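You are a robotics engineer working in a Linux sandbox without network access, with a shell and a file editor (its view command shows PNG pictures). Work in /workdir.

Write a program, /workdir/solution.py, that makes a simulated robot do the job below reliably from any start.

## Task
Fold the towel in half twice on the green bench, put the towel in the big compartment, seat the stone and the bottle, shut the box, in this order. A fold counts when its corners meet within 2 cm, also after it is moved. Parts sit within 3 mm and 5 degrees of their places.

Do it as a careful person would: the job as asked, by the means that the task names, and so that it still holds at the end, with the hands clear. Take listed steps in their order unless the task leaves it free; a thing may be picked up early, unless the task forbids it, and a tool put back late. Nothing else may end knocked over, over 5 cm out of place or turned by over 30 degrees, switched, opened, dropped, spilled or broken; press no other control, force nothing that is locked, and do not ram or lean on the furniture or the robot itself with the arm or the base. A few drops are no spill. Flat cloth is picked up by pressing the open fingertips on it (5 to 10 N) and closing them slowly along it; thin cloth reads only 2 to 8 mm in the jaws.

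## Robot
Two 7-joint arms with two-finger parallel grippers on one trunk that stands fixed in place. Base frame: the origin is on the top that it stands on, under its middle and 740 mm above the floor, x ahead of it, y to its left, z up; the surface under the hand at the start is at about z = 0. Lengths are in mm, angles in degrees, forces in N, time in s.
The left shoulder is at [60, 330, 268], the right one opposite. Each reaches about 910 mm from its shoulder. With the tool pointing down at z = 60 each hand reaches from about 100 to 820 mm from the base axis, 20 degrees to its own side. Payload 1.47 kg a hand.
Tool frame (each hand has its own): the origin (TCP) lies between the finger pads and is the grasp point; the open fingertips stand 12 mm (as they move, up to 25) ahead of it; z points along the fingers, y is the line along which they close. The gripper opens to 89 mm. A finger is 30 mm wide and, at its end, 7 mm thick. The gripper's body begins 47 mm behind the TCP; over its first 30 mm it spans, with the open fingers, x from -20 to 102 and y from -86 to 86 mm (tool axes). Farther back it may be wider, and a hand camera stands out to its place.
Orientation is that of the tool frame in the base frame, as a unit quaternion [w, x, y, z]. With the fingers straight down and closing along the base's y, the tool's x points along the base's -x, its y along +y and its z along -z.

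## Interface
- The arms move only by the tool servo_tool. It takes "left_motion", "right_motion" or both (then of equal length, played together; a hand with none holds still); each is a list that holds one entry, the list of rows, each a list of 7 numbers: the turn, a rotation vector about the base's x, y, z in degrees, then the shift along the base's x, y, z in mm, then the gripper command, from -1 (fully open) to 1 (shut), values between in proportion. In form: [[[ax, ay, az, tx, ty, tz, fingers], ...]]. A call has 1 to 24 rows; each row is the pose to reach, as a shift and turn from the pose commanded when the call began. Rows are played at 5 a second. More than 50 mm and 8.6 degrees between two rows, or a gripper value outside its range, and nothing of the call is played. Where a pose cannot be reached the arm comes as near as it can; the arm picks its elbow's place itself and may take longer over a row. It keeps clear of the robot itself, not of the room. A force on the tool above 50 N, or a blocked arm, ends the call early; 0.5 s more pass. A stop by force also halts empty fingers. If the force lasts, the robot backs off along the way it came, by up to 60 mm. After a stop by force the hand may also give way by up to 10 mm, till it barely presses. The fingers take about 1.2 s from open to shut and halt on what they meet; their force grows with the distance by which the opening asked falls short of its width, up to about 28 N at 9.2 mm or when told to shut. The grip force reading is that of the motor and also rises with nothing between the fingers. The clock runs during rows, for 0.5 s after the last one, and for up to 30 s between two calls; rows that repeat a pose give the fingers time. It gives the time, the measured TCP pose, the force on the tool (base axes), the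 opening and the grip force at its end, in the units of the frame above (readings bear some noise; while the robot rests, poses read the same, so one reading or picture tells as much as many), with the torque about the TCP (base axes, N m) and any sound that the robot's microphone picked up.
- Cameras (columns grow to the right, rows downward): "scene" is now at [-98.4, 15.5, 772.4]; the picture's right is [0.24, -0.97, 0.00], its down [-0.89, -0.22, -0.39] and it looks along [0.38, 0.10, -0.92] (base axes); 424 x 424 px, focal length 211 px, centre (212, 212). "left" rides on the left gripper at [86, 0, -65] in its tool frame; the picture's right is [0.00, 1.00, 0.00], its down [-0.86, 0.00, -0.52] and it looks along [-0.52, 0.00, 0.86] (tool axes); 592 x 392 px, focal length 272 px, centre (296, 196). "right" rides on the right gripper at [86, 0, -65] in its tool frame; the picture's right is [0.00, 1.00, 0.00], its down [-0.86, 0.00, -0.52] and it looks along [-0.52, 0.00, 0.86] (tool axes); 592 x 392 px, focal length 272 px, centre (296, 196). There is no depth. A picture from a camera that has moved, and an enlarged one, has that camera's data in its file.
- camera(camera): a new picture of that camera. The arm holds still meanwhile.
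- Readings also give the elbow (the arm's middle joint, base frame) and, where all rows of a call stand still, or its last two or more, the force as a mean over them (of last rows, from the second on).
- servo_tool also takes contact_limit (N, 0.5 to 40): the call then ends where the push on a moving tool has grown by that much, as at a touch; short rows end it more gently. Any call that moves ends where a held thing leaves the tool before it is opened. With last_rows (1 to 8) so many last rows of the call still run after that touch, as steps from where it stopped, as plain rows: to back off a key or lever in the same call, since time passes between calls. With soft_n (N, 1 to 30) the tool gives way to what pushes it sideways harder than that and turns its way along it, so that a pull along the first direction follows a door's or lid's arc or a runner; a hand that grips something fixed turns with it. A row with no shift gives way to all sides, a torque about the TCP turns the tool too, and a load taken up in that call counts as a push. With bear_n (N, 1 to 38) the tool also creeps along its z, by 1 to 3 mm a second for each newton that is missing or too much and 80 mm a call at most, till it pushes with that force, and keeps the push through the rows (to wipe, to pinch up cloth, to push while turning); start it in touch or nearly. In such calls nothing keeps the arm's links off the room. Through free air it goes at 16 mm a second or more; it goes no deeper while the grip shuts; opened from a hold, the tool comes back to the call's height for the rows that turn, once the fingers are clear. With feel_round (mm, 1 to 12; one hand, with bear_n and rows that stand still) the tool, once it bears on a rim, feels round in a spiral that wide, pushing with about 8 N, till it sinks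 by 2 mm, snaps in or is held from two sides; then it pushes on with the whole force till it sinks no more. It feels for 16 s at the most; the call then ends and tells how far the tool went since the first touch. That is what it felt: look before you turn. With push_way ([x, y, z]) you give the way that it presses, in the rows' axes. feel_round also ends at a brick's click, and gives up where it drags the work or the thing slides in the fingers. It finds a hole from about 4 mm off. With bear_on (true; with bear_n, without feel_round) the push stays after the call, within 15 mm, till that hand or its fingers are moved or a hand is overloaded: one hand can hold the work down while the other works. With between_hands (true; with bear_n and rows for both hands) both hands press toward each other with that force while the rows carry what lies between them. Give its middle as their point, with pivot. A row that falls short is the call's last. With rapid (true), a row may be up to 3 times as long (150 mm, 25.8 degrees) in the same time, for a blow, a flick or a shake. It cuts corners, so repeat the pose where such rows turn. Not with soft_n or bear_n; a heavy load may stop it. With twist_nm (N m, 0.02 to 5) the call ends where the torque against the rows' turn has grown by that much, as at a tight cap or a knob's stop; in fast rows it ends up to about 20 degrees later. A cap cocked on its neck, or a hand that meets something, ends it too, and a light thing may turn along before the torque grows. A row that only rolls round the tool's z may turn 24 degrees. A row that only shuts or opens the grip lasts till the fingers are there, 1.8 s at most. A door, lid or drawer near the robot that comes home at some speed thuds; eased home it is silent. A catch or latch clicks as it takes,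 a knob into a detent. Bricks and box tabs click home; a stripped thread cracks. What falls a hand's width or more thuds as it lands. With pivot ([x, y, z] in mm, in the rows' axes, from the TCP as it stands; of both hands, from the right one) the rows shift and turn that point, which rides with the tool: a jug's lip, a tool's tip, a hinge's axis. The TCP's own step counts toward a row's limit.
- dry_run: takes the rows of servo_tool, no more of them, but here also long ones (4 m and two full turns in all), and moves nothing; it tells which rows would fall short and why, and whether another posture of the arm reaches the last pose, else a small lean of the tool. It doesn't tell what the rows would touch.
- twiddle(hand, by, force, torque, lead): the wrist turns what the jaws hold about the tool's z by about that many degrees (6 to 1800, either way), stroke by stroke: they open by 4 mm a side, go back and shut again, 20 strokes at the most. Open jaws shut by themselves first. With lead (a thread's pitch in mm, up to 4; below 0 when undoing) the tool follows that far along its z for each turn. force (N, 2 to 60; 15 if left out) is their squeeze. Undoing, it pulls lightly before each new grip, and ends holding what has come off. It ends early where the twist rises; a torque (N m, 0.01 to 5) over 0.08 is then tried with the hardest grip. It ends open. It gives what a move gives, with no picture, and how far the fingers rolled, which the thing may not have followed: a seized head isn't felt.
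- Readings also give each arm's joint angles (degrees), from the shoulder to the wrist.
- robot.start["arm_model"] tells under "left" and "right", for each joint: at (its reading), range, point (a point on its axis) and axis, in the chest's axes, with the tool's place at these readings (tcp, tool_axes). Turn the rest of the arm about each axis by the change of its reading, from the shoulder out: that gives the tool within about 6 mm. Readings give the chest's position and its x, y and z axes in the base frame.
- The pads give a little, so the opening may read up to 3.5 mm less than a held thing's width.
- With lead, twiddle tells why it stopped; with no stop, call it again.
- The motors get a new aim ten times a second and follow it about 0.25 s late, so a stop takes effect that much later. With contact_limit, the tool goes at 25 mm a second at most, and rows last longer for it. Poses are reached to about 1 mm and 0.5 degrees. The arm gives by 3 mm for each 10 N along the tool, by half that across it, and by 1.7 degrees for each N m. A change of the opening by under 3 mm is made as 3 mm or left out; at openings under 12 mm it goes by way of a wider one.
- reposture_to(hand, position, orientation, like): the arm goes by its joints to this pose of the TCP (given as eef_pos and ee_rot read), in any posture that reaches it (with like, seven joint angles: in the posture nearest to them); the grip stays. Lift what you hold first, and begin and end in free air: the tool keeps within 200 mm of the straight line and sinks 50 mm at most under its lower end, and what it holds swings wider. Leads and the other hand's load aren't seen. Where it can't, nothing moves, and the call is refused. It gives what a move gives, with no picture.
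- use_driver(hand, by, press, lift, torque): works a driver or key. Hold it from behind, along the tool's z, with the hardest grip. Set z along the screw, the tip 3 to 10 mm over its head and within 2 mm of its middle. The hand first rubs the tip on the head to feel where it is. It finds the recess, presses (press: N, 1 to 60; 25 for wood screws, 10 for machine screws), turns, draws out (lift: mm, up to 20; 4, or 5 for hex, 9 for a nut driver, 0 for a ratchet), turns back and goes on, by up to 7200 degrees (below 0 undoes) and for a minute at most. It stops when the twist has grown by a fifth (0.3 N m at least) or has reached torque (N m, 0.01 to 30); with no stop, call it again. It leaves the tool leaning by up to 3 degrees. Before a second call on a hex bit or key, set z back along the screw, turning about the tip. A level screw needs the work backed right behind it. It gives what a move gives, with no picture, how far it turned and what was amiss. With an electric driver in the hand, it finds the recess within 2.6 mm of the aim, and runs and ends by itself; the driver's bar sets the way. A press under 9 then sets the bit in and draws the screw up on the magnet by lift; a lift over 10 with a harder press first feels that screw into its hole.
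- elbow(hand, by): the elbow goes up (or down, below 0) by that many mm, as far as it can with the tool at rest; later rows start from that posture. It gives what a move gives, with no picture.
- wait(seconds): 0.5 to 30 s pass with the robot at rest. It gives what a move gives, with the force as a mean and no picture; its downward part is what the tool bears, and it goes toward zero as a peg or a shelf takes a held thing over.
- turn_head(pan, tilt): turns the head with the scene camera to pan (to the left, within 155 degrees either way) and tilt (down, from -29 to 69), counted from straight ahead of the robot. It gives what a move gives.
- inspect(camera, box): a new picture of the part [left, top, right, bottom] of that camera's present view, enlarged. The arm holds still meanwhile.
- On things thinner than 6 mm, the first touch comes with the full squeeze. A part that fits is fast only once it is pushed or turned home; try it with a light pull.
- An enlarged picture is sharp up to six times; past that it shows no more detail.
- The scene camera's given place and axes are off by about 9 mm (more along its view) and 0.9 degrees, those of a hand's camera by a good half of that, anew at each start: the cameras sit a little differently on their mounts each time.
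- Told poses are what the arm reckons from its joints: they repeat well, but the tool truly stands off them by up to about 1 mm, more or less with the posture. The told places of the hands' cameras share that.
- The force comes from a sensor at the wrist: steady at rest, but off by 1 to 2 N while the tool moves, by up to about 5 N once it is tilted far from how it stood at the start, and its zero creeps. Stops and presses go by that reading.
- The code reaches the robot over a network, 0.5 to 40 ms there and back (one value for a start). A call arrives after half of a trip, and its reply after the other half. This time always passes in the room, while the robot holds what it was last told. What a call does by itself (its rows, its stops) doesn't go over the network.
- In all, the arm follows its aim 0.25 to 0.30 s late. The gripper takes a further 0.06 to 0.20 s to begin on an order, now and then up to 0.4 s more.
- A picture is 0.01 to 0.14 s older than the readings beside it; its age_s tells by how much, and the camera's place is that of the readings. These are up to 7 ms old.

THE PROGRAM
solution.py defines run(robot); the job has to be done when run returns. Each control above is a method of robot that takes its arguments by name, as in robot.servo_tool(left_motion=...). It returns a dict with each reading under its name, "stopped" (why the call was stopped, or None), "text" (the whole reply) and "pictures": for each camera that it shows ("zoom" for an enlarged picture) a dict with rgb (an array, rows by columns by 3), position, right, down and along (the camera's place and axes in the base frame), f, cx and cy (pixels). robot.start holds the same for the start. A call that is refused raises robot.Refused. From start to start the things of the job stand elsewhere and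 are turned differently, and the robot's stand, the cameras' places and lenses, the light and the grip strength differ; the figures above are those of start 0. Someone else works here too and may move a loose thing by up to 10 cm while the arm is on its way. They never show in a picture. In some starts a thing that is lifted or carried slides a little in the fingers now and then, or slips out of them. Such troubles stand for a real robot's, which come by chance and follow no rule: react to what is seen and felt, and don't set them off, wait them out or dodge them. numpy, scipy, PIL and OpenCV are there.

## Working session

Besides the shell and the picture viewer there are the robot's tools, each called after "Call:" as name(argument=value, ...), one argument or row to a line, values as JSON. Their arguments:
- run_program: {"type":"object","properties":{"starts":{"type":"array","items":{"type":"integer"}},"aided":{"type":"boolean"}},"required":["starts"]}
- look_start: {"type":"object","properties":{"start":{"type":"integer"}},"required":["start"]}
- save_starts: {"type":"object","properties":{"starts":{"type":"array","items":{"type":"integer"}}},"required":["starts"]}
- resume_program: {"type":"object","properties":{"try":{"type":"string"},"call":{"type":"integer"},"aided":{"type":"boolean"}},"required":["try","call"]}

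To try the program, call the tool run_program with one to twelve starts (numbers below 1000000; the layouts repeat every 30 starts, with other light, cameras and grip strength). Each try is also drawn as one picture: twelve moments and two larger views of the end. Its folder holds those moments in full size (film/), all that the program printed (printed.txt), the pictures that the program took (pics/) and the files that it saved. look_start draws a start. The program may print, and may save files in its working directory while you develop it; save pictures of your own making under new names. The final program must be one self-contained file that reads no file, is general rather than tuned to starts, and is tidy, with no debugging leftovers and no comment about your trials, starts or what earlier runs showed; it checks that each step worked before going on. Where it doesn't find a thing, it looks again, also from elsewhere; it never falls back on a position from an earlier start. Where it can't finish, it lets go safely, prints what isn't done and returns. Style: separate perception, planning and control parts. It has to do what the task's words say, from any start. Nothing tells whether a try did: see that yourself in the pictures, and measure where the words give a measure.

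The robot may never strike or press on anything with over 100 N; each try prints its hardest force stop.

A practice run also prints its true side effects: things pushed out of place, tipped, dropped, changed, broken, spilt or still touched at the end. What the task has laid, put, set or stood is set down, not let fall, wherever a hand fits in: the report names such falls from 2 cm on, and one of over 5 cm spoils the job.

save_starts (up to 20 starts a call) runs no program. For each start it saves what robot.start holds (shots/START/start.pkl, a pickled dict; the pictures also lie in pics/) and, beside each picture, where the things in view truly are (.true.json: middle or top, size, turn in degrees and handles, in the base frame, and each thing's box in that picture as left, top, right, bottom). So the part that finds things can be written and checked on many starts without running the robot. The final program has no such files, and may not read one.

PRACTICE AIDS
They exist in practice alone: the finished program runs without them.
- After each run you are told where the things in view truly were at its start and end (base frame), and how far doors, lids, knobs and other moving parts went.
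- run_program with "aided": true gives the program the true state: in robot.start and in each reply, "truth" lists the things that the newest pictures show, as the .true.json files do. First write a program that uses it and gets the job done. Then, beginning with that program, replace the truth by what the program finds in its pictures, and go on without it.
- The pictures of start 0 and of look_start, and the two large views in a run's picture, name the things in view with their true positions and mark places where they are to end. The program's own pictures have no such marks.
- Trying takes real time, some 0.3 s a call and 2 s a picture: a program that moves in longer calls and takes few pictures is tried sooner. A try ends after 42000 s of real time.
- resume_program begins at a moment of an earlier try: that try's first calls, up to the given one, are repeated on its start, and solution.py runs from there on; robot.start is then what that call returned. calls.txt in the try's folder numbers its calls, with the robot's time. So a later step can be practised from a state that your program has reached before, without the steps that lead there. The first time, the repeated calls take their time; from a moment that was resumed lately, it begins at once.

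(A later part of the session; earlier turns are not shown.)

```bash
cd /workdir && sed -n 400,773p src/g_strokes.py
```

```text
    station: np.ndarray
    carry: list
    lay: list
    cost: float
    meeting: Meeting = None
    sequel: "Course" = None

    def sweeps(self, towel, points):
        """How far points lie from the part of the bench that the towel and the jaws pass over."""
        def jaw_at(state, opening):
            return self.stance[0].pose(state[0], opening).outward(gripper_points(opening))[:36, :2]

        sheet, ring = [placed(self.station, *corner)[:2] for corner in self.stroke.sheet.corners()], direction(np.arange(0, 360, 45))
        spots = [jaw_at(self.carry[0], 56.0)]
        if self.stroke.kind == "flip":
            spots += [sheet, jaw_at(self.lay[-1], FULL_OPENING), self.stroke.tips(self.station)[0][:2] + 50 * ring]
        elif self.stroke.kind == "stow":
            spots.append(self.carry[2][0, :2] + 90 * ring)
        elif self.stroke is SHIFT:
            frames = np.r_[self.carry[0], glide(self.carry + self.lay, 40.0)[:, 0]][:, :3]
            spots += [moved(at_height(point, 0.0), frames[0], frames)[:, :2] for point in towel.outline[::20]]
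        elif self.stroke is SPREAD:
            spots += [towel.outline, self.carry[-2][0, :2] + 45 * ring, sheet]
        else:
            spots = [*spots, towel.outline, self.meeting.top[:2] + 40 * ring] if self.meeting else [sheet]
        hull = cv2.approxPolyDP(cv2.convexHull(np.concatenate(spots).astype(np.float32)), 2.0, True)[:, 0]
        gaps = reduce(np.maximum, ((points - start) @ left_of(unit(start - end)) for start, end in zip(hull, np.roll(hull, -1, 0))))
        return np.minimum(gaps, self.sequel.sweeps(towel, points)) if self.sequel else gaps

    def leeway(self, towel, name, points):
        """How much farther than need be each set of a thing's points lies from the way of the towel and the jaws."""
        return self.sweeps(towel, points).min(-1) - LEEWAY[name] / (1 if self.stroke.kind in ("spread", "pinch") else 4)

    @property
    def ends_at_berth(self):
        return self.stroke is SHIFT and self.sequel is not None

    @property
    def brink(self):
        """The frame on the bench's edge at which a scoop is made."""
        return placed(self.carry[0][0], OVERHANG - SCOOP_DEPTH)

    def fitted_to(self, brink):
        """This shift and the scoop after it, for a bench whose edge turns out to lie at the frame `brink`."""
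        def fitted(states):
            return [np.r_[moved(state[0], scoop.brink, brink), state[0, 3:]][None] for state in states]

        scoop = self.sequel
        sequel = replace(scoop, carry=fitted(scoop.carry[:3]) + scoop.carry[3:])
        if scoop.stroke.kind == "flip":
            sequel = replace(scoop, station=moved(scoop.station, scoop.brink, brink), carry=fitted(scoop.carry), lay=fitted(scoop.lay))
        return replace(self, station=moved(self.station, scoop.brink, brink), lay=fitted(self.lay), sequel=sequel)


def spanned(state, span):
    """The state of two jaws with them that far apart."""
    middle = state[:, :2].mean(0)
    return np.c_[middle + unit(state[:, :2] - middle) * span / 2, state[:, 2:]]


def halving_states(course, station, grips):
    """The jaws' states on the way of a halving, for fingertips that hold at (depth, inset) from their corners."""
    states = []
    for key, planned, slope in zip(HALVE.way, [course.carry[-1], *course.lay], (90, 90, 100, 135, 95, 55, 25, 0)):
        keys = [key + (depth - 12.0) * direction(-slope) for depth, _ in grips]
        states.append(np.array([(*placed(station, along, side * (HALF_SIDE - inset)), height, own[4])
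                                for (along, height), (_, inset), side, own in zip(keys, grips, (1, -1), planned)]))
    return states


def compartment_of(box):
    return replace(COMPARTMENT, centre=box.pose.outward(at_height(COMPARTMENT.centre, 0.0))[:2], yaw=box.yaw)


class StrokePlanner:
    """Finds for a hold the hands and the station from which the later strokes can be made too."""

    SHIFTING, RUNS, HANDLE_TURNS = 16.0, np.arange(0.0, 441.0, 40.0), (90.0, 0.0, 45.0, -45.0)

    def __init__(self, room, box, edges):
        room = room.without("towel", *SEATS)
        self.box, self.compartment, self.room = box.prism, compartment_of(box), room.with_open_box()
        self.grid = Grid(room.bench.centre, np.ptp(room.bench.corners(), axis=0) / 2 + 60, 8.0)
        self.clearance = room.clearance(self.grid.points)
        self.edges = edges[self._lane(edges, np.arange(30, 211, 30)).min(0) > 0]
        self.frames, self.stations, self.meetings, self.berths = {}, {}, {}, {}
        self.in_the_way = {"stone": 5.0, "bottle": 10.0, "lid": 10.0}

    def shun(self, name):
        """Makes courses that have a thing in their way cost more. Returns whether that may still change the choice."""
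        self.in_the_way[name] = min(5 * self.in_the_way[name], 300.0)
        return self.in_the_way[name] < 300.0

    def _lane(self, edges, depths):
        """The room beside a folded towel that lies these depths in from the edges."""
        return np.array([np.min([self.grid.read(self.clearance, placed(edges, depth, aside), -99.0) for aside in (-78, -26, 26, 78)], axis=0)
                         for depth in depths])

    @cached_property
    def pushing(self):
        """For each of the runs and each edge: the cost of sliding a folded towel that far straight out to it."""
        handles = np.concatenate([placed(self.edges, 56.0 + run) for run in self.RUNS])
        costs = [self._passing(stance, [(handles + [0, 0, turned], 0.0, 0.0, SHIFT.opening)]).reshape(len(self.RUNS), -1)
                 for stance, turned in itertools.product(SHIFT.stances, self.HANDLE_TURNS[:2])]
        return np.maximum.accumulate(costs, 1).min(0) + tightness(2 * np.minimum.accumulate(self._lane(self.edges, 40.0 + self.RUNS)))

    def _berths(self, stroke):
        """The berths for a scooped stroke, the (stance, tilts) pairs that may make it, and for each pair its cost at each berth."""
        if stroke not in self.berths:
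            berths, pairs = placed(self.edges, -OVERHANG, -stroke.sheet.centre[1]), list(itertools.product(stroke.stances, stroke.tilts))
            costs = np.array([self._scooping(stroke, berths, *pair) for pair in pairs])
            costs += tightness(5 * self._lane(self.edges, np.arange(40.0, stroke.length, 30.0)).min(0))
            if stroke.kind == "flip":
                costs += np.min([self._costs(hold) for hold in stroke.next_holds(berths)], axis=0).clip(max=200.0) / 4
            self.berths[stroke] = berths, pairs, costs - costs.min(initial=999.0)
        return self.berths[stroke]

    def _scooping(self, stroke, berths, stance, tilts):
        """What it costs a stance to scoop the towel up at these berths and to lay it down."""
        keys = [(12.0, 60.0, tilts[0], FULL_OPENING), (52.0, 2.0, SCOOP_TILT, FULL_OPENING), (SCOOP_DEPTH, 95.0, tilts[0], 3.0)]
        keys += [(*key, 3.0) for key in stroke.scoop_keys(*tilts)[::4 if stroke.kind == "flip" else 3]]
        if stroke.kind == "flip":
            keys.append((stroke.length, 60.0, tilts[1], 30.0))
            laying = self.feeling(stance[0].reversed, placed(berths, stroke.length, 0.0, 180.0), -stroke.side)
        else:
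            laying = self._workable(stroke, stance)[1].min(initial=np.inf)
        return self._passing(stance, [(*stroke.frames(berths, along), *rest) for along, *rest in keys]) + laying + stroke.tilts.index(tilts)

    def feeling(self, jaw, frames, side):
        """What it costs a jaw to feel the tips of a twice folded towel that lies to that side of these frames."""
        keys = [(placed(frames, along, aside * side), height, -12.0, 3.0) for along, aside, height in ((12, 4, 12), (12, -25, 85))]
        return self._passing((replace(jaw, lean=0.0),), keys) / 2

    def feeler(self, jaw, stroke, station):
        """The jaw that feels the tips of a stowed towel and the hold along which it does, if it can be those of the stow; or None."""
        jaws = [Jaw(hand, side) for hand in (jaw.hand, other(jaw.hand)) for side in (jaw.side, -jaw.side)]
        holds = sorted(stowing_holds(*stroke.tips(station)), key=lambda hold: hold.stroke != stroke)
        return next(((jaw, hold) for hold in holds for jaw in jaws if np.isfinite(self.feeling(jaw, hold.bites[0][None], hold.stroke.side))), None)

    def _meeting(self, pinch, jaw):
        """Where the hands meet after a pinch: with room for the arms, and over a clear part of the bench."""
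        if (pinch, jaw) not in self.meetings:
            meetings = [Meeting.after(pinch, jaw, (x, y, 480.0), swing)
                        for x, y, swing in itertools.product((350, 385, 420), range(-120, 121, 60), (0.0, 14.0, -14.0))]
            self.meetings[pinch, jaw] = min(meetings, key=lambda meeting: tightness(meeting.margin(self.room) / 1.5)
                                            - min(self.room.clearance(meeting.top[:2]), 120) / 60)
        return self.meetings[pinch, jaw]

    @staticmethod
    def _sheets(stroke, frames):
        return np.stack([placed(frames, *point)[..., :2] for point in stroke.sheet.lattice(50)], -2)

    def _free_frames(self, stroke):
        """The stations at which the cloth has room, how much, and the cost of the strokes that would follow."""
        if stroke.kind == "stow":
            middles = np.array([(*self.compartment.centre, self.compartment.yaw + turned) for turned in range(0, 360, 90)])
            return placed(middles, -64.0, -68.0 * stroke.side), np.full(4, 99.0), np.zeros(4)
        frames = np.array(list(itertools.product(range(0, 680, 22), range(-506, 507, 22), range(0, 360, 15))), float)
        middles = placed(frames, stroke.sheet.centre[0])[:, :2]
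        frames = frames[np.max([norm(middles - SHOULDER[hand][:2]) for hand in HANDS], axis=0) < 760]
        inland = np.minimum(self.clearance, -self.room.bench.distance(self.grid.points) - 28)
        margins = self.grid.read(inland, self._sheets(stroke, frames), -99.0).min(1)
        free = np.flatnonzero(margins > 0)
        free = free[np.linspace(0, len(free) - 1, min(len(free), 2500)).astype(int)]
        onward = np.array([self._costs(hold) for hold in stroke.next_holds(frames[free])])
        onward = np.minimum(onward - onward.min(initial=999.0), 2 * self.SHIFTING)
        return frames[free], margins[free], onward.min(0)

    def _workable(self, stroke, stance):
        """The stations at which a stance can make a stroke, their costs and the hands' difference in winding."""
        if stroke not in self.frames:
            self.frames[stroke] = self._free_frames(stroke)
        if (stroke, stance) not in self.stations:
            (frames, margins, onward), first = self.frames[stroke], None
            for key in ((stroke.way[-1][0] - stroke.release[1], 45.0), *stroke.way[::-1]):
                _, margin, winding = self._poise_at(stroke, stance, frames, key)
                first = winding if first is None else first
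                keep = (margin > 0) & (winding == first).all(0)
                frames, margins, onward, first = frames[keep], np.minimum(margins, margin)[keep], onward[keep], first[:, keep]
            if stroke.kind == "stow" and len(frames):
                ways = np.moveaxis([self._poise_at(stroke, stance, frames, key)[0] for key in stroke.way], 2, 0)
                margins = np.minimum(margins, [way_margin(stance, postures_at(stance, way[0]), way, self.room) - 3 for way in ways])
                onward = self.feeling(*stance, frames, stroke.side).clip(max=20.0)
            self.stations[stroke, stance] = frames, tightness(margins) + onward, first[0] - first[-1]
        return self.stations[stroke, stance]

    def _poise_at(self, stroke, stance, frames, key):
        along, height = key
        tilts, opening = (TILTS, 3.0) if height > 50 else ({"spread": TILTS[:3], "halve": (20.0, 5.0), "stow": (0.0, -5.0, 15.0, -15.0)}[stroke.kind], 30.0)
        if stroke is HALVE and key == HALVE.way[SIGHTING]:
            tilts = TILTS[::2]
        enough = 9.0 if stroke.kind == "stow" and height < 50 else 25.0
        return poise(stance, stroke.frames(frames, along), height, tilts, self.room, opening, enough)

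    def _passing(self, stance, keys):
        """What it costs a hand to pass one (frames, height, tilt, opening) after another."""
        _, margins, turns = zip(*(poise(stance, [frames], height, [tilt], self.room, opening) for frames, height, tilt, opening in keys))
        return tightness(np.min(margins, axis=0) * (np.ptp(turns, axis=0)[0] == 0)) + stance[0].lean / 8

    def _taking(self, hold, stance):
        """For holds with arrays of frames: the jaws' first states, and what it costs a stance to make the stroke."""
        stroke = hold.stroke
        bitten, margin, winding = poise(stance, hold.bites, 0.0, TILTS[:1], self.room, stroke.opening + 6)
        states = [bitten]
        for *place, height in stroke.lifts:
            lifted, good = bitten.copy(), margin > 0
            lifted[:, good], high, high_winding = poise(stance, [placed(hold.bites[0][good], *place)], height, TILTS, self.room)
            margin[good] = np.where((high_winding == winding[:, good]).all(0), np.minimum(margin[good], high), 0.0)
            states.append(lifted)
        laying = 0.0 if stroke.kind == "pinch" else self._workable(stroke, stance)[1].min(initial=np.inf)
        return states, tightness(margin) + laying + 2 * stance[0].lean

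    def _crowding(self, points, loose, share=1.0):
        """The cost of the loose things that lie in the way of each set of points."""
        return sum(self.in_the_way[name] * (prism.distance(points).min(-1, initial=999) < share * LEEWAY[name]) for name, prism in loose.items())

    def _docking(self, hold, loose):
        """For a scoop's hold with an array of frames: the cost of each way by each berth, and whether one slide gets there."""
        berths, _, costs = self._berths(hold.stroke)
        offsets, inwards = hold.bites[0][:, None] - berths, direction(berths[:, 2])
        run, aside, turned = (offsets[..., :2] * inwards).sum(-1), np.abs((offsets[..., :2] * left_of(inwards)).sum(-1)), np.abs(wrap(offsets[..., 2]))
        pushing = self.pushing[np.searchsorted(self.RUNS[:-1], run), np.arange(len(berths))]
        lined_up = (turned < 16) & (aside < 16) & (run < self.RUNS[-1]) & np.isfinite(pushing)
        ways = np.where(lined_up, pushing + run / 60, self.pushing[5] + 3 * self.SHIFTING + np.hypot(run - 200, aside) / 20) + turned / 12
        lanes = np.concatenate([self._sheets(hold.stroke, placed(berths, ahead)) for ahead in (0.0, 90.0)], -2)
        return ways + costs.min(0) + 2 * self._crowding(lanes, loose, 0.3), lined_up

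    def _costs(self, hold, loose=None):
        """For holds with arrays of frames: the cost of the stroke in the best stance."""
        if hold.stroke.scooped:
            return self._docking(hold, loose or {})[0].min(1, initial=np.inf)
        return np.min([self._taking(hold, stance)[1] for stance in hold.stroke.stances], axis=0)

    def onward(self, stroke, stance, carry, joints, loose, dread=1.0):
        """The best course for jaws that start from these postures and first pass the states `carry`, or None.

        `dread` weighs the cost of having loose things in the way.
        """
        frames, costs, twists = self._workable(stroke, stance)
        winding, sheets = windings(stance, carry[0], [joints[jaw.hand] for jaw in stance]), self._sheets(stroke, frames)
        costs = np.where(twists == winding[0] - winding[-1], costs + norm(frames[:, :2] - carry[0][0, :2]) / 150, np.inf)
        costs += dread * self._crowding(sheets, loose)
        for _ in range(12):
            if not np.isfinite(costs).any():
                break
            best = costs.argmin()
            keys = [self._poise_at(stroke, stance, frames[best:best + 1], key) for key in stroke.way]
            unwind = 360.0 * (keys[0][2][0, 0] - winding[0])
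            lay = [states[:, 0] + [0, 0, unwind, 0, 0] for states, _, _ in keys]
            middle = glide([carry[-1], lay[0]], 10.0)
            middle = middle[len(middle) // 2]
            middle[:, 3] = lay[0][:, 3]
            leaving = np.c_[placed(lay[-1], -stroke.release[1]), lay[-1][:, 3:] + [60.0, 0]]
            for pull in (0.0, 0.3, 0.6):
                via = middle + np.r_[pull * ((420.0, 0.0) - middle[:, :2].mean(0)), 0, 0, 0]
                if way_margin(stance, joints, [*carry, via, *lay, leaving], self.room) > 0:
                    return Course(stroke, stance, frames[best] + [0, 0, unwind], [*carry, via, lay[0]], lay[1:], costs[best])
            costs[(norm(frames[:, :2] - frames[best, :2]) < 40) & (np.abs(wrap(frames[:, 2] - frames[best, 2])) < 20)] = np.inf
        return None

    def halving(self, meeting, loose):
        """The best course on from a meeting of the hands, or None."""
        courses = [self.onward(HALVE, stance, [state], joints, loose) for stance, state, joints in meeting.hangs()]
        return min(filter(None, courses), key=lambda course: course.cost, default=None)

    def spreading(self, hand, top, loose):
        """A course that lays down a towel which hangs from a hand near `top`, or None."""
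        stance = (Jaw(hand, SIDES[hand]),)
        for facing, tilt in itertools.product((180.0, 135.0, 225.0), (20.0, 0.0, 40.0, -20.0)):
            state = np.array([[*top[:2], facing, 420.0, tilt]])
            joints = postures_at(stance, state)
            if arm_margin(hand, joints[hand], self.room, 3.0) > 0 and (course := self.onward(SPREAD, stance, [state], joints, loose, dread=20.0)):
                return course
        return None

    def _course(self, hold, stance, carry, loose):
        joints = postures_at(stance, carry[0])
        if hold.stroke.kind == "pinch":
            meeting = self._meeting(hold.stroke, *stance)
            sequel = way_margin(stance, joints, carry, self.room) > 0 and self.halving(meeting, loose)
            return sequel and Course(hold.stroke, stance, sequel.station, carry, [], sequel.cost, meeting, sequel)
        return self.onward(hold.stroke, stance, carry, joints, loose)

    def _scoop(self, stroke, berth, stance, tilts):
        """The course of a scooped stroke from a berth on, or None."""
        states = [stroke.state(berth, *key) for key in stroke.scoop_keys(*tilts)]
        joints = postures_at(stance, states[0])
        if way_margin(stance, joints, states, self.room) <= 0:
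            return None
        return Course(stroke, stance, berth, states[:13], states[13:], 0.0) if stroke.kind == "flip" else self.onward(stroke, stance, states, joints, {})

    def _slides(self, start, steps, costs):
        """Courses that slide the towel, pressed at the frame `start`, by the best of some steps for each stance."""
        for stance, turned in itertools.product(SHIFT.stances, self.HANDLE_TURNS) if len(steps) else ():
            totals = costs + self._passing(stance, [(start + part * steps + [0, 0, turned], 0.0, 0.0, SHIFT.opening) for part in (0, 0.5, 1)])
            states = [np.r_[start + part * steps[totals.argmin()] + [0, 0, turned], 0.0, 0.0][None] for part in (0, 1)]
            if np.isfinite(totals.min()) and way_margin(stance, postures_at(stance, states[0]), states, self.room, SHIFT.opening) > 0:
                yield Course(SHIFT, stance, states[1][0, :3], states[:1], states[1:], totals.min())

    def _pushes(self, hold, loose):
        """Courses that slide the towel straight to a berth and scoop it up there."""
        stroke, (frame,) = hold.stroke, hold.bites
        berths, pairs, scooping = self._berths(stroke)
        (costs,), (lined_up,) = self._docking(replace(hold, bites=[frame[None]]), loose)
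        for index in np.flatnonzero(lined_up & np.isfinite(costs)):
            for pair in np.argsort(scooping[:, index])[:np.isfinite(scooping[:, index]).sum()]:
                if sequel := self._scoop(stroke, berths[index], *pairs[pair]):
                    step = stroke.handle(berths[index]) - stroke.handle(frame)
                    slides = self._slides(stroke.handle(frame), np.r_[step[:2], wrap(step[2])][None], costs[[index]])
                    yield from (replace(slide, sequel=sequel) for slide in slides)
                    break
                scooping[pair, norm(berths - berths[index]) < 45] = np.inf

    def _shifts(self, hold, towel, loose):
        """Courses that slide the towel to where a hold can be taken with room to spare."""
        if towel.overlaps(self.box):
            return []
        if hold.stroke.scooped:
            self._berths(hold.stroke)[2][:, self._docking(replace(hold, bites=[hold.bites[0][None]]), loose)[1][0]] += self.SHIFTING / 2
        start = np.r_[towel.prism.centre, hold.bites[0][2]]
        steps = np.array(list(itertools.product(range(-360, 361, 24), range(-360, 361, 24), range(-180, 181, 18))), float)
        steps[:, 2] += wrap(self.room.bench.yaw - start[2], 18.0)
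        allowed, rim = -8.0 if hold.stroke.scooped else 30.0, at_height(towel.outline[::20], 0.0)

        def rims(part):
            return np.stack([moved(point, start, start + part * steps) for point in rim], 1)

        def squeeze(part):
            return -self.grid.read(self.clearance, rims(part), -99.0).min(1)

        steps = steps[(squeeze(1.0) < allowed - 7 * hold.stroke.scooped) & (norm(steps) > 20)]
        first, *midway, last = (squeeze(part) for part in np.linspace(0, 1, 10))
        midway = np.max(midway, axis=0)
        costs = norm(steps[:, :2]) / 40 + np.abs(steps[:, 2]) / 16 + 0.2 * (midway.clip(0) + (last + 10).clip(0))
        costs += 2 * self._crowding(np.concatenate([rims(part) for part in (0.3, 0.6, 1.0)], 1), loose, 0.3)
        keep = midway < np.maximum(1.5 * allowed, first + 5)
        steps, costs = steps[keep], costs[keep]
        for slip in np.array([(0, 0, 0), (18, 18, 12), (-18, -18, 12), (18, -18, -12), (-18, 18, -12)]) / (1 + hold.stroke.scooped):
            costs = costs + self._costs(hold.moved(start, start + steps + slip), loose).clip(max=90.0 if any(slip) else np.inf) / (8 if any(slip) else 1.2)
            keep = np.argsort(costs)[:min(np.isfinite(costs).sum(), 400)]
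            steps, costs = steps[keep], costs[keep]
        return self._slides(start, steps, costs * 0.75 + hold.cost)

    def courses(self, holds, towel, loose, shifts_made):
        """Courses for these holds or towards them, the most promising first. `loose` has the things that can be put aside."""
        options = [(course.cost, None, None, course) for hold in holds if hold.stroke.scooped for course in self._pushes(hold, loose)]
        for stroke in {hold.stroke for hold in holds if not hold.stroke.scooped}:
            group = [hold for hold in holds if hold.stroke == stroke]
            for stance in stroke.stances:
                carry, costs = self._taking(Hold(stroke, list(np.swapaxes([hold.bites for hold in group], 0, 1))), stance)
                options += [(group[index].cost + costs[index], group[index], stance, [states[:, index] for states in carry])
                            for index in np.flatnonzero(np.isfinite(costs))]
        shifting = self.SHIFTING * (1 + shifts_made)
        options += [(hold.cost + shifting + 15, hold, None, None) for hold in sorted(holds, key=lambda hold: hold.cost)[:4]]
        while options:
            options.sort(key=lambda option: -option[0])
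            cost, hold, stance, carry = options.pop()
            if hold is None:
                yield carry
            elif stance is None:
                options += [(course.cost + shifting, None, None, course) for course in self._shifts(hold, towel, loose)]
            elif course := self._course(hold, stance, carry, loose):
                yield replace(course, cost=cost)


def plan_approach(course, room):
    """The posture just over the bite, or None if the arm cannot get there."""
    (jaw,), opening = course.stance, course.stroke.opening
    joints, idle = upright_posture(jaw.hand, jaw.pose(course.carry[0][0] + [0, 0, 0, 85.0, 0])), resting_posture(other(jaw.hand))
    refused = any(arm == jaw.hand and np.abs(joints - posture).max() < 2 for arm, posture in room.refused)
    if refused or min(arm_margin(jaw.hand, joints, room, opening), pair_margin({jaw.hand: joints})) <= 0:
        return None
    route = find_route(jaw.hand, resting_posture(jaw.hand), joints, lambda trial: posture_gap(jaw.hand, trial, room, idle, opening), room)
    return joints if route else None
```

```bash
cd /workdir/dev && python3 - <<'E'
from ed import sub
sub('g_strokes','Stroke("spread", (0.0,), 130.0, 500.0)','Stroke("spread", (0.0,), 130.0, 460.0)')
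sub('g_strokes','plucking_holds(towel, spreading + 30)','plucking_holds(towel, spreading + (30 if spreads_made % 2 else -20))')
sub('g_strokes','''"""The holds that take a rumpled towel up by a corner, or else lay a corner free; the more that has failed, the less it promises."""''','''"""The holds that take a rumpled towel up by a corner, or else lay a corner free: by its top layer and by a hem in turns."""''')
E
cd /workdir; cat src/h_control.py
```

```text
# ======================================================================================
# Control
# ======================================================================================

def persist(step, tries):
    """Repeats a step, which looks anew each time, till it goes through."""
    for tries_left in range(tries - 1, -1, -1):
        try:
            return step()
        except SETBACKS as setback:
            if not tries_left:
                raise
            print(f"Trying again: {str(setback).split(';')[0]}.")


class Arms:
    """Moves the arms and keeps the last readings and the commanded poses."""

    ROWS_PER_CALL = 21

    def __init__(self, robot):
        self.robot = robot
        self.reply = robot.start
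        self.aim = {hand: self.pose(hand) for hand in HANDS}
        self.opening = {hand: min(self.width(hand) + 0.1, FULL_OPENING) for hand in HANDS}
        self.refused = []

    def pose(self, hand):
        w, x, y, z = self.reply[f"{hand}_ee_rot"]
        return Pose(np.array(self.reply[f"{hand}_eef_pos"], float), Rotation.from_quat([x, y, z, w]).as_matrix())

    def joints(self, hand):
        return np.array(self.reply[f"{hand}_joint angles"], float) * JOINT_SIGNS[hand]

    def width(self, hand):
        return float(self.reply[f"{hand}_grip_width"])

    def holds_cloth(self, hand):
        return self.opening[hand] < 1 and self.width(hand) > 0.8

    def force(self, hand):
        return np.array(self.reply[f"{hand}_wrist_force"], float)

    def _rows(self, hand, poses, openings):
        """The rows for these poses; a hand that has fallen behind catches up over several of them."""
        aim, last, rows = self.aim[hand], self.aim[hand], []
        for pose, opening in zip(poses, openings):
            shift, swing = pose.point - last.point, turn_vector(pose.axes @ last.axes.T)
            part = 1 / max(1.0, norm(shift) / 49.0, norm(swing) / 8.5)
            last = Pose(last.point + part * shift, turn_matrix(part * swing) @ last.axes)
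            rows.append([*turn_vector(last.axes @ aim.axes.T), *(last.point - aim.point), np.clip(1 - 2 * opening / FULL_OPENING, -1, 1)])
        return [np.array(rows).tolist()]

    def play(self, paths, openings=None, lenient=False, **options):
        """Plays a list of poses for each given hand. Returns whether a touch that was asked for ended it.

        With `lenient` the hands go on when something leaves their fingers or they fall a little short of a pose.
        """
        count = max(len(path) for path in paths.values())
        paths = {hand: list(path) + [path[-1]] * (count - len(path)) for hand, path in paths.items()}
        grips = {hand: np.broadcast_to((openings or self.opening)[hand], count) for hand in paths}
        first = 0
        while first < count:
            part = slice(first, min(first + self.ROWS_PER_CALL, count))
            motions = {f"{hand}_motion": self._rows(hand, paths[hand][part], grips[hand][part]) for hand in paths}
            try:
                self.reply = self.robot.servo_tool(**motions, **options)
            except self.robot.Refused as refusal:
                raise Trouble(f"a move was refused: {refusal}")
            stopped = self.reply["stopped"] or ""
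            hitch = re.search(r"row (\d+).*left the tool", stopped) if stopped else re.search(r"out of reach.*?row (\d+)", self.reply["text"])
            first = min(first + max(int(hitch[1]), 1), part.stop) if hitch else part.stop
            for hand in paths:
                self.opening[hand] = float(grips[hand][first - 1])
                lost = stopped or hitch or "bear_n" in options or "soft_n" in options
                self.aim[hand] = self.pose(hand) if lost else paths[hand][first - 1]
            if "as much as was asked" in stopped or "feel_round" in options:
                return True
            near = all(norm(self.pose(hand).point - paths[hand][first - 1].point) < (80 if stopped else 30) for hand in paths)
            if (stopped or hitch) and not (lenient and hitch and near):
                raise Trouble(stopped or "out of reach")
        return False

    def move(self, goals, step=45.0, settle=0, **options):
        """Takes the given hands on straight ways to their goals, all arriving together."""
        count = max(len(straight(self.aim[hand], goal, step)) for hand, goal in goals.items())
        return self.play({hand: straight(self.aim[hand], goal, count=count) + [goal] * settle
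                          for hand, goal in goals.items()}, **options)

    def shift(self, hand, shift, **options):
        return self.move({hand: self.aim[hand].shifted(shift)}, **options)

    def settle(self, hand, goal):
        """Moves to `goal` and takes up what the arm falls short of it."""
        self.move({hand: goal}, settle=1)
        pose = self.pose(hand)
        self.move({hand: Pose(2 * goal.point - pose.point, goal.axes @ pose.axes.T @ goal.axes)}, settle=1)

    def grip(self, openings, rows=1):
        ramps = {hand: np.linspace(self.opening[hand], opening, rows + 1)[1:] for hand, opening in openings.items()}
        self.play({hand: [self.aim[hand]] * rows for hand in openings}, ramps, lenient=True)

    def open(self, hand):
        if self.opening[hand] < FULL_OPENING - 0.5:
            self.grip({hand: FULL_OPENING})

    def lead(self, hand, route, weights=1.0, **options):
        """Leads the tool along the way that it takes as the arm goes through these postures; joints of more weight go slower."""
        legs = [np.linspace(start, goal, int(norm((goal - start) * weights) / 7) + 2)[1:]
                for start, goal in zip([self.joints(hand), *route], route)]
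        self.play({hand: [arm_chain(hand, joints)[2] for joints in np.concatenate([*legs, [route[-1]] * 2])]}, **options)

    def ease(self, hand, joints):
        """Takes a load gently to a posture. An elbow that leans back strays on the way, and is then set right stage by stage."""
        start = self.joints(hand)
        swing = abs(joints[0] - start[0]) * (min(start[1], joints[1]) < -25)
        for stage in np.linspace(start, joints, int(swing / 28) + 2)[1:]:
            try:
                self.lead(hand, [stage], [1.6, 1.6, 1.6, 1.6, 1.0, 1.0, 1.0])
            except Trouble:
                if self.reply["stopped"]:
                    raise
            self.reposture(hand, stage)

    def reposture(self, hand, joints):
        pose = arm_chain(hand, joints)[2]
        x, y, z, w = Rotation.from_matrix(pose.axes).as_quat()
        try:
            self.reply = self.robot.reposture_to(hand=hand, position=pose.point.tolist(), orientation=[w, x, y, z],
                                                 like=(joints * JOINT_SIGNS[hand]).tolist())
        except self.robot.Refused:
            self.refused.append((hand, joints))
            self.lead(hand, [joints])
            self.refused.pop()
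        arrived = norm(self.pose(hand).point - pose.point) < 4.0
        self.aim[hand] = pose if arrived else self.pose(hand)
        if self.reply["stopped"] or not arrived:
            raise Trouble(self.reply["stopped"] or "the arm did not reach its posture")

    def raise_elbow(self, hand):
        with contextlib.suppress(self.robot.Refused):
            self.reply = self.robot.elbow(hand=hand, by=200.0)

    def wait(self, seconds):
        self.reply = self.robot.wait(seconds=seconds)


class Eyes:
    """Takes the pictures and learns how the cameras sit on their mounts."""

    def __init__(self, arms):
        self.arms = arms
        self.mounts = {name: [] for name in (*HANDS, "scene")}
        self.last = {}

    def _view(self, name, picture):
        mount = np.median(self.mounts[name], axis=0) if self.mounts[name] else np.zeros(6)
        return View(picture, mount, self.last[name].bench_tint if name in self.last else None)

    def look(self, name):
        view = self._view(name, self.arms.robot.camera(camera=name)["pictures"][name])
        if name in HANDS and self.arms.width(name) > FULL_OPENING - 1 and len(self.mounts[name]) < 7:
            mount = hand_camera_mount(view, self.arms.pose(name), self.arms.width(name))
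            if mount is not None:
                self.mounts[name].append(mount)
                view = view.mounted(np.median(self.mounts[name], axis=0))
        self.last[name] = view
        return view

    def turn_head(self, pan, tilt):
        self.arms.reply = self.arms.robot.turn_head(pan=float(pan), tilt=tilt)
        return self.look("scene")

    def enlarge(self, name, points):
        """A new picture of that part of a camera's last view in which these points lie."""
        whole = self.last[name]
        pixels, size = whole.project(points), np.array(whole.rgb.shape[1::-1])
        sides = size * min((np.ptp(pixels, axis=0) / size).max(), 1.0)
        first = ((pixels.min(0) + pixels.max(0) - sides) / 2).clip(0, size - sides)
        box = [int(value) for value in (*first, *(first + sides))]
        return self._view(name, self.arms.robot.inspect(camera=name, box=box)["pictures"]["zoom"])


class Workplace:
    """Keeps what is known about the bench and takes the hands safely about it."""

    def __init__(self, robot):
        self.arms = Arms(robot)
        self.eyes = Eyes(self.arms)
        self.bench = self.wall = self.edges = self.towel = None
        self.things = {}

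    @property
    def room(self):
        prisms = {name: thing.prism for name, thing in self.things.items()}
        if self.towel is not None:
            prisms["towel"] = self.towel.prism
        point, normal = self.wall
        return Room(self.bench, [(point + normal * (20.0 if self.eyes.mounts["scene"] else 50.0), normal)], prisms,
                    self.arms.refused)

    def _route(self, hand, joints, load=None):
        arms = self.arms
        room = self.room.without(load.name) if load else self.room
        points = arms.pose(hand).inward(load.skin) if load else None

        def gap_of(postures):
            return posture_gap(hand, postures, room, arms.joints(other(hand)), arms.width(hand), points)

        route = find_route(hand, arms.joints(hand), joints, gap_of, room, bool(load))
        if route is None:
            arms.refused.append((hand, joints))
            raise Trouble(f"no clear way for the {hand} arm")
        return route

    def go(self, hand, joints, load=None):
        if abs(self.arms.joints(hand)[2]) > 45:
            self.arms.raise_elbow(hand)
        if np.abs(joints - self.arms.joints(hand)).max() > 1.0:
            for posture in self._route(hand, joints, load):
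                (self.arms.ease if load else self.arms.reposture)(hand, posture)

    @staticmethod
    def _posture(hand, pose):
        joints = upright_posture(hand, pose)
        if joint_slack(joints) < 0:
            raise Trouble(f"the {hand} arm cannot take that pose")
        return joints

    def travel(self, hand, pose, load=None):
        self.go(hand, self._posture(hand, pose), load)

    def steer(self, hand, pose):
        """Like `travel`, but slowly and with the tool led all along its way."""
        self.arms.lead(hand, self._route(hand, self._posture(hand, pose)), lenient=True)

    def rise(self, *hands):
        """Takes the hands up from the bench, round whatever part of the robot is over them."""
        for _ in range(3):
            low = {hand: self.arms.aim[hand].at(125.0) for hand in hands if self.arms.aim[hand].point[2] < 115.0}
            try:
                return low and self.arms.move(low)
            except Trouble:
                for hand in low:
                    self._give_way(hand)

    def rest(self, *hands):
        """Takes the hands out of the way; where one is in the other's way, it parts them first."""
        self.rise(*hands)
        order = sorted(hands, key=lambda hand: norm(self.arms.aim[hand].point - SHOULDER[hand]))
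        for tries_left in range(5, -1, -1):
            try:
                for hand in order:
                    self.go(hand, resting_posture(hand))
                return
            except Trouble:
                self.arms.refused[:] = [(arm, joints) for arm, joints in self.arms.refused if (joints != resting_posture(arm)).any()]
                if not tries_left:
                    raise
                (self._give_way if tries_left % 3 else self._unwind)(hand)
                order = [other(hand), hand]

    def _unwind(self, hand):
        """Leaves it to the arm to find its way out of a twisted posture."""
        swing = heading(self.arms.aim[hand].point - SHOULDER[hand])
        for radius, wrist in itertools.product((400.0, 300.0), (self.arms.joints(hand)[6] / 2, 0.0)):
            joints = tucked_posture(hand, swing, radius, 300.0, wrist)
            if posture_margin(hand, joints, self.room) > 0:
                with contextlib.suppress(Trouble):
                    return self.arms.reposture(hand, joints)

    def _give_way(self, hand):
        """Rights a hand and shifts it a little, the way that gives its arm the most room."""
        arms, aim = self.arms, self.arms.aim[hand]
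        axes = turn_matrix(35 * np.cross(UP, aim.axes[:, 2])) @ aim.axes
        goals = [Pose(aim.point + 40 * unit(way), axes) for way in itertools.product((-1, 0, 1), (-1, 0, 1), (0, 1))]
        postures = np.array([follow(hand, arms.joints(hand), [goal])[0] for goal in goals])
        margins = np.minimum(arm_margin(hand, postures, self.room.without("towel").with_open_box(), arms.width(hand)),
                             arms_gap({hand: postures, other(hand): arms.joints(other(hand))}) - 33)
        with contextlib.suppress(Trouble):
            arms.move({hand: goals[margins.argmax()]}, step=15.0, lenient=True)

    def _aim_camera(self, target, distance, avoid=None):
        """Points a hand's camera at a target from well away from the point `avoid`. Returns the hand, or None."""
        for hand in sorted(HANDS * 2, key=lambda hand: abs(norm(target - SHOULDER[hand]) - 480)):
            joints = looking_posture(hand, target, distance, self.room, self.arms.joints(hand), avoid)
            if joints is not None:
                self.rest(other(hand))
                self.rise(hand)
                with contextlib.suppress(Trouble):
                    self.go(hand, joints)
                    self.arms.open(hand)
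                    return hand
        self.rest(*HANDS)
        self.overlook()
        return None

    def overlook(self):
        return self.eyes.turn_head(self.bench.centre[1] / 15 if self.bench else 0.0, 62.0)

    def look_at(self, target, distance=340.0, avoid=None):
        hand = self._aim_camera(target, distance, avoid)
        return self.eyes.look(hand) if hand else self.eyes.enlarge("scene", target + drum(200, 0, 40))

    def scan(self, points, distance):
        """Three enlarged pictures of some points from a row of places, and then one of all that is round them."""
        arms, target = self.arms, (points.min(0) + points.max(0)) / 2
        hand = self._aim_camera(target, distance) or self._aim_camera(target, 400.0)
        if hand is None:
            raise Trouble("no hand gets a look at the towel")
        whole, start = self.eyes.look(hand), arms.aim[hand]
        shifts = np.linspace(-0.38, 0.38, 11)[:, None] * distance * start.axes[:, 1]
        ends = []
        for way in (shifts[5::-1], shifts[5:]):
            postures = follow(hand, arms.joints(hand), [start.shifted(shift) for shift in way])
            gaps = posture_gap(hand, postures, self.room, arms.joints(other(hand)))
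            ends.append(way[np.cumprod(np.minimum(posture_margin(hand, postures, self.room), gaps - 10)[1:] > 0).sum()])
        views = []
        for shift in np.linspace(*ends, 3)[[0, 2, 1]]:
            arms.move({hand: start.shifted(shift)}, settle=2, lenient=True)
            views.append(self.eyes.enlarge(hand, points - shift))
        return views + [whole]

    def _note(self, views, names):
        """Notes where the views show the named things."""
        found = [find_thing(view, name, self.bench) for view in views for name in names]
        for thing, _ in sorted(found, key=lambda match: -match[1]):
            if thing and thing.name not in self.things and all(
                    known.prism.distance(thing.centre) > 0 for known in self.things.values()):
                self.things[thing.name] = turn_insert_ahead(views, thing) if thing.name == "box" else thing

    def search(self, names, looks):
        """Looks for things anew: with the head, then with the hands wherever the bare bench has not been seen."""
        for name in names:
            self.things.pop(name, None)
        self.rest(*HANDS)
        self.overlook()
        views = overview = [self.eyes.enlarge("scene", at_height(self.bench.outward((along, 0.0)), 0.0) + drum(330, 0, 40))
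                            for along in (-290.0, 0.0, 290.0)]
        unseen = replace(self.bench, size=np.subtract(self.bench.size, 60)).lattice(20)
        for looks_left in range(looks, -1, -1):
            self._note(views, [name for name in names if name not in self.things])
            for view in views:
                points = at_height(unseen, 0.0)
                unseen = unseen[(view.sample(view.material("bench"), view.project(points)) < 0.5) | (view.pixel_size(points) > 2.4)]
            hidden = unseen[self.room.without("towel").clearance(unseen) > 12]
            if set(names) <= set(self.things) or not len(hidden) or not looks_left:
                break
            near = norm(hidden[:, None] - hidden) < 130
            spot = hidden[near[near.sum(1).argmax()]].mean(0)
            views = [self.look_at(at_height(spot, 0.0))]
            unseen = unseen[norm(unseen - spot) > 110]
        return overview

    def measure(self, name):
        """Looks at a thing from near by; searches the bench, the box and the lid if it is not where it was."""
        if name not in self.things or not self.look_round(self.things[name]):
            last = self.things.get(name)
            self.search([name], 10)
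            guesses = [self.things[name]] if name in self.things else []
            guesses += [Thing(name, standing(prism.centre, last.yaw if last else 0.0))
                        for prism in self.room.without(name, "stone", "bottle").prisms.values()]
            if not any(self.look_round(guess) for guess in guesses):
                if last and name == "box":
                    self.things[name] = last
                raise Trouble(f"the {name} was not found")
        return self.things[name]

    def look_round(self, guess):
        """Looks for a thing near a guess, from two sides if need be. Returns whether it is found."""
        name, target = guess.name, at_height(guess.centre, 20.0)
        distance = 340.0 if name in ("box", "lid") else 270.0
        views = []
        for _ in range(2):
            views.append(self.look_at(target, distance, views[0].pose.point if views else None))
            if self.recognise(views[-1], guess):
                return True
        thing = name != "box" and locate_roughly(views, name, guess.centre, guess.yaw)
        if thing:
            self.things[name] = thing
        return bool(thing)

    def recognise(self, view, guess):
        """Notes where a view shows a thing lying on the bare bench near a guess. Returns whether it does."""
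        name = guess.name
        thing, support = fit_thing([view], name, (*guess.centre, guess.yaw), standing if guess.upright else lying)
        if support < 0.6 or not looks_right(view, thing):
            thing, _ = find_thing(view, name, disc(guess.centre, 250.0))
        others = self.room.without(name, "towel", "stone", "bottle").prisms.values() if name != "box" else ()
        if thing is None or any(prism.distance(thing.prism.lattice(20)).min() < -6 for prism in others):
            return False
        self.things[name] = turn_insert_ahead([view], thing, guess.yaw) if name == "box" else thing
        return True

    def _spot_towel(self):
        """Roughly where the towel is, as the head sees it, or else a hand from over the box or the bench."""
        self.rest(*HANDS)
        spots = [self.things["box"].centre, *(self.bench.outward((along, 0.0)) for along in (0.0, -380.0, 380.0))]
        for view in itertools.chain([self.overlook()], (self.look_at(at_height(spot, 0.0), 500.0) for spot in spots)):
            with contextlib.suppress(Trouble):
                return Towel([view], self.bench).prism.centre
        raise Trouble("the towel is not on the bench")

    def find_towel(self, near=None):
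        """Looks at the towel till nearly all of its outline has been seen against the bench, and then scans it."""
        near, views = self._spot_towel() if near is None else near, []
        for _ in range(3):
            views.append(self.look_at(at_height(near, 0.0), 500.0, views[-1].pose.point if views else None))
            self.towel = Towel(views, self.bench)
            if (~self.towel.free).sum() < 60:
                break
            near = (self.towel.prism.centre + self.towel.outline[~self.towel.free].mean(0)) / 2
        self._note(views, [name for name in SEATS if name not in self.things])
        rim = self.towel.outline + 25 * unit(self.towel.outline - self.towel.prism.centre)
        distance = np.clip(1.15 * norm(np.array(self.towel.prism.size)), 360.0, 500.0)
        self.towel = Towel(self.scan(at_height(rim, 5.0), distance) + views * (len(views) > 1), self.bench)
        return self.towel

    def _learn_mount(self, hand):
        """Shows a hand's camera its open fingers before one background after another. Returns the views."""
        self.arms.open(hand)
        views = []
        for wrist in (0.0, 100.0, -100.0, 50.0, -50.0):
            if min(len(self.eyes.mounts[hand]), len(views)) < 3:
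                self.go(hand, np.r_[resting_posture(hand)[:6], wrist])
                views.append(self.eyes.look(hand))
        self.rest(hand)
        return views

    def survey(self):
        self.bench, self.wall = find_bench(self.overlook())
        self.rest(*HANDS)
        side_views = [view for hand in HANDS for view in self._learn_mount(hand)]
        self.bench, self.wall = find_bench(self.overlook())
        overview = self.search(["box", "lid"], 5)
        self.eyes.mounts["scene"] = [scene_camera_mount(overview, [self.measure("lid"), self.measure("box")])]
        self.eyes.last["scene"] = self.eyes.last["scene"].mounted(self.eyes.mounts["scene"][0])
        self.bench, self.wall = find_bench(self.eyes.last["scene"])
        self.edges = open_edges(side_views, self.bench, self.wall)
        self.search(["stone", "bottle"], 5)
```

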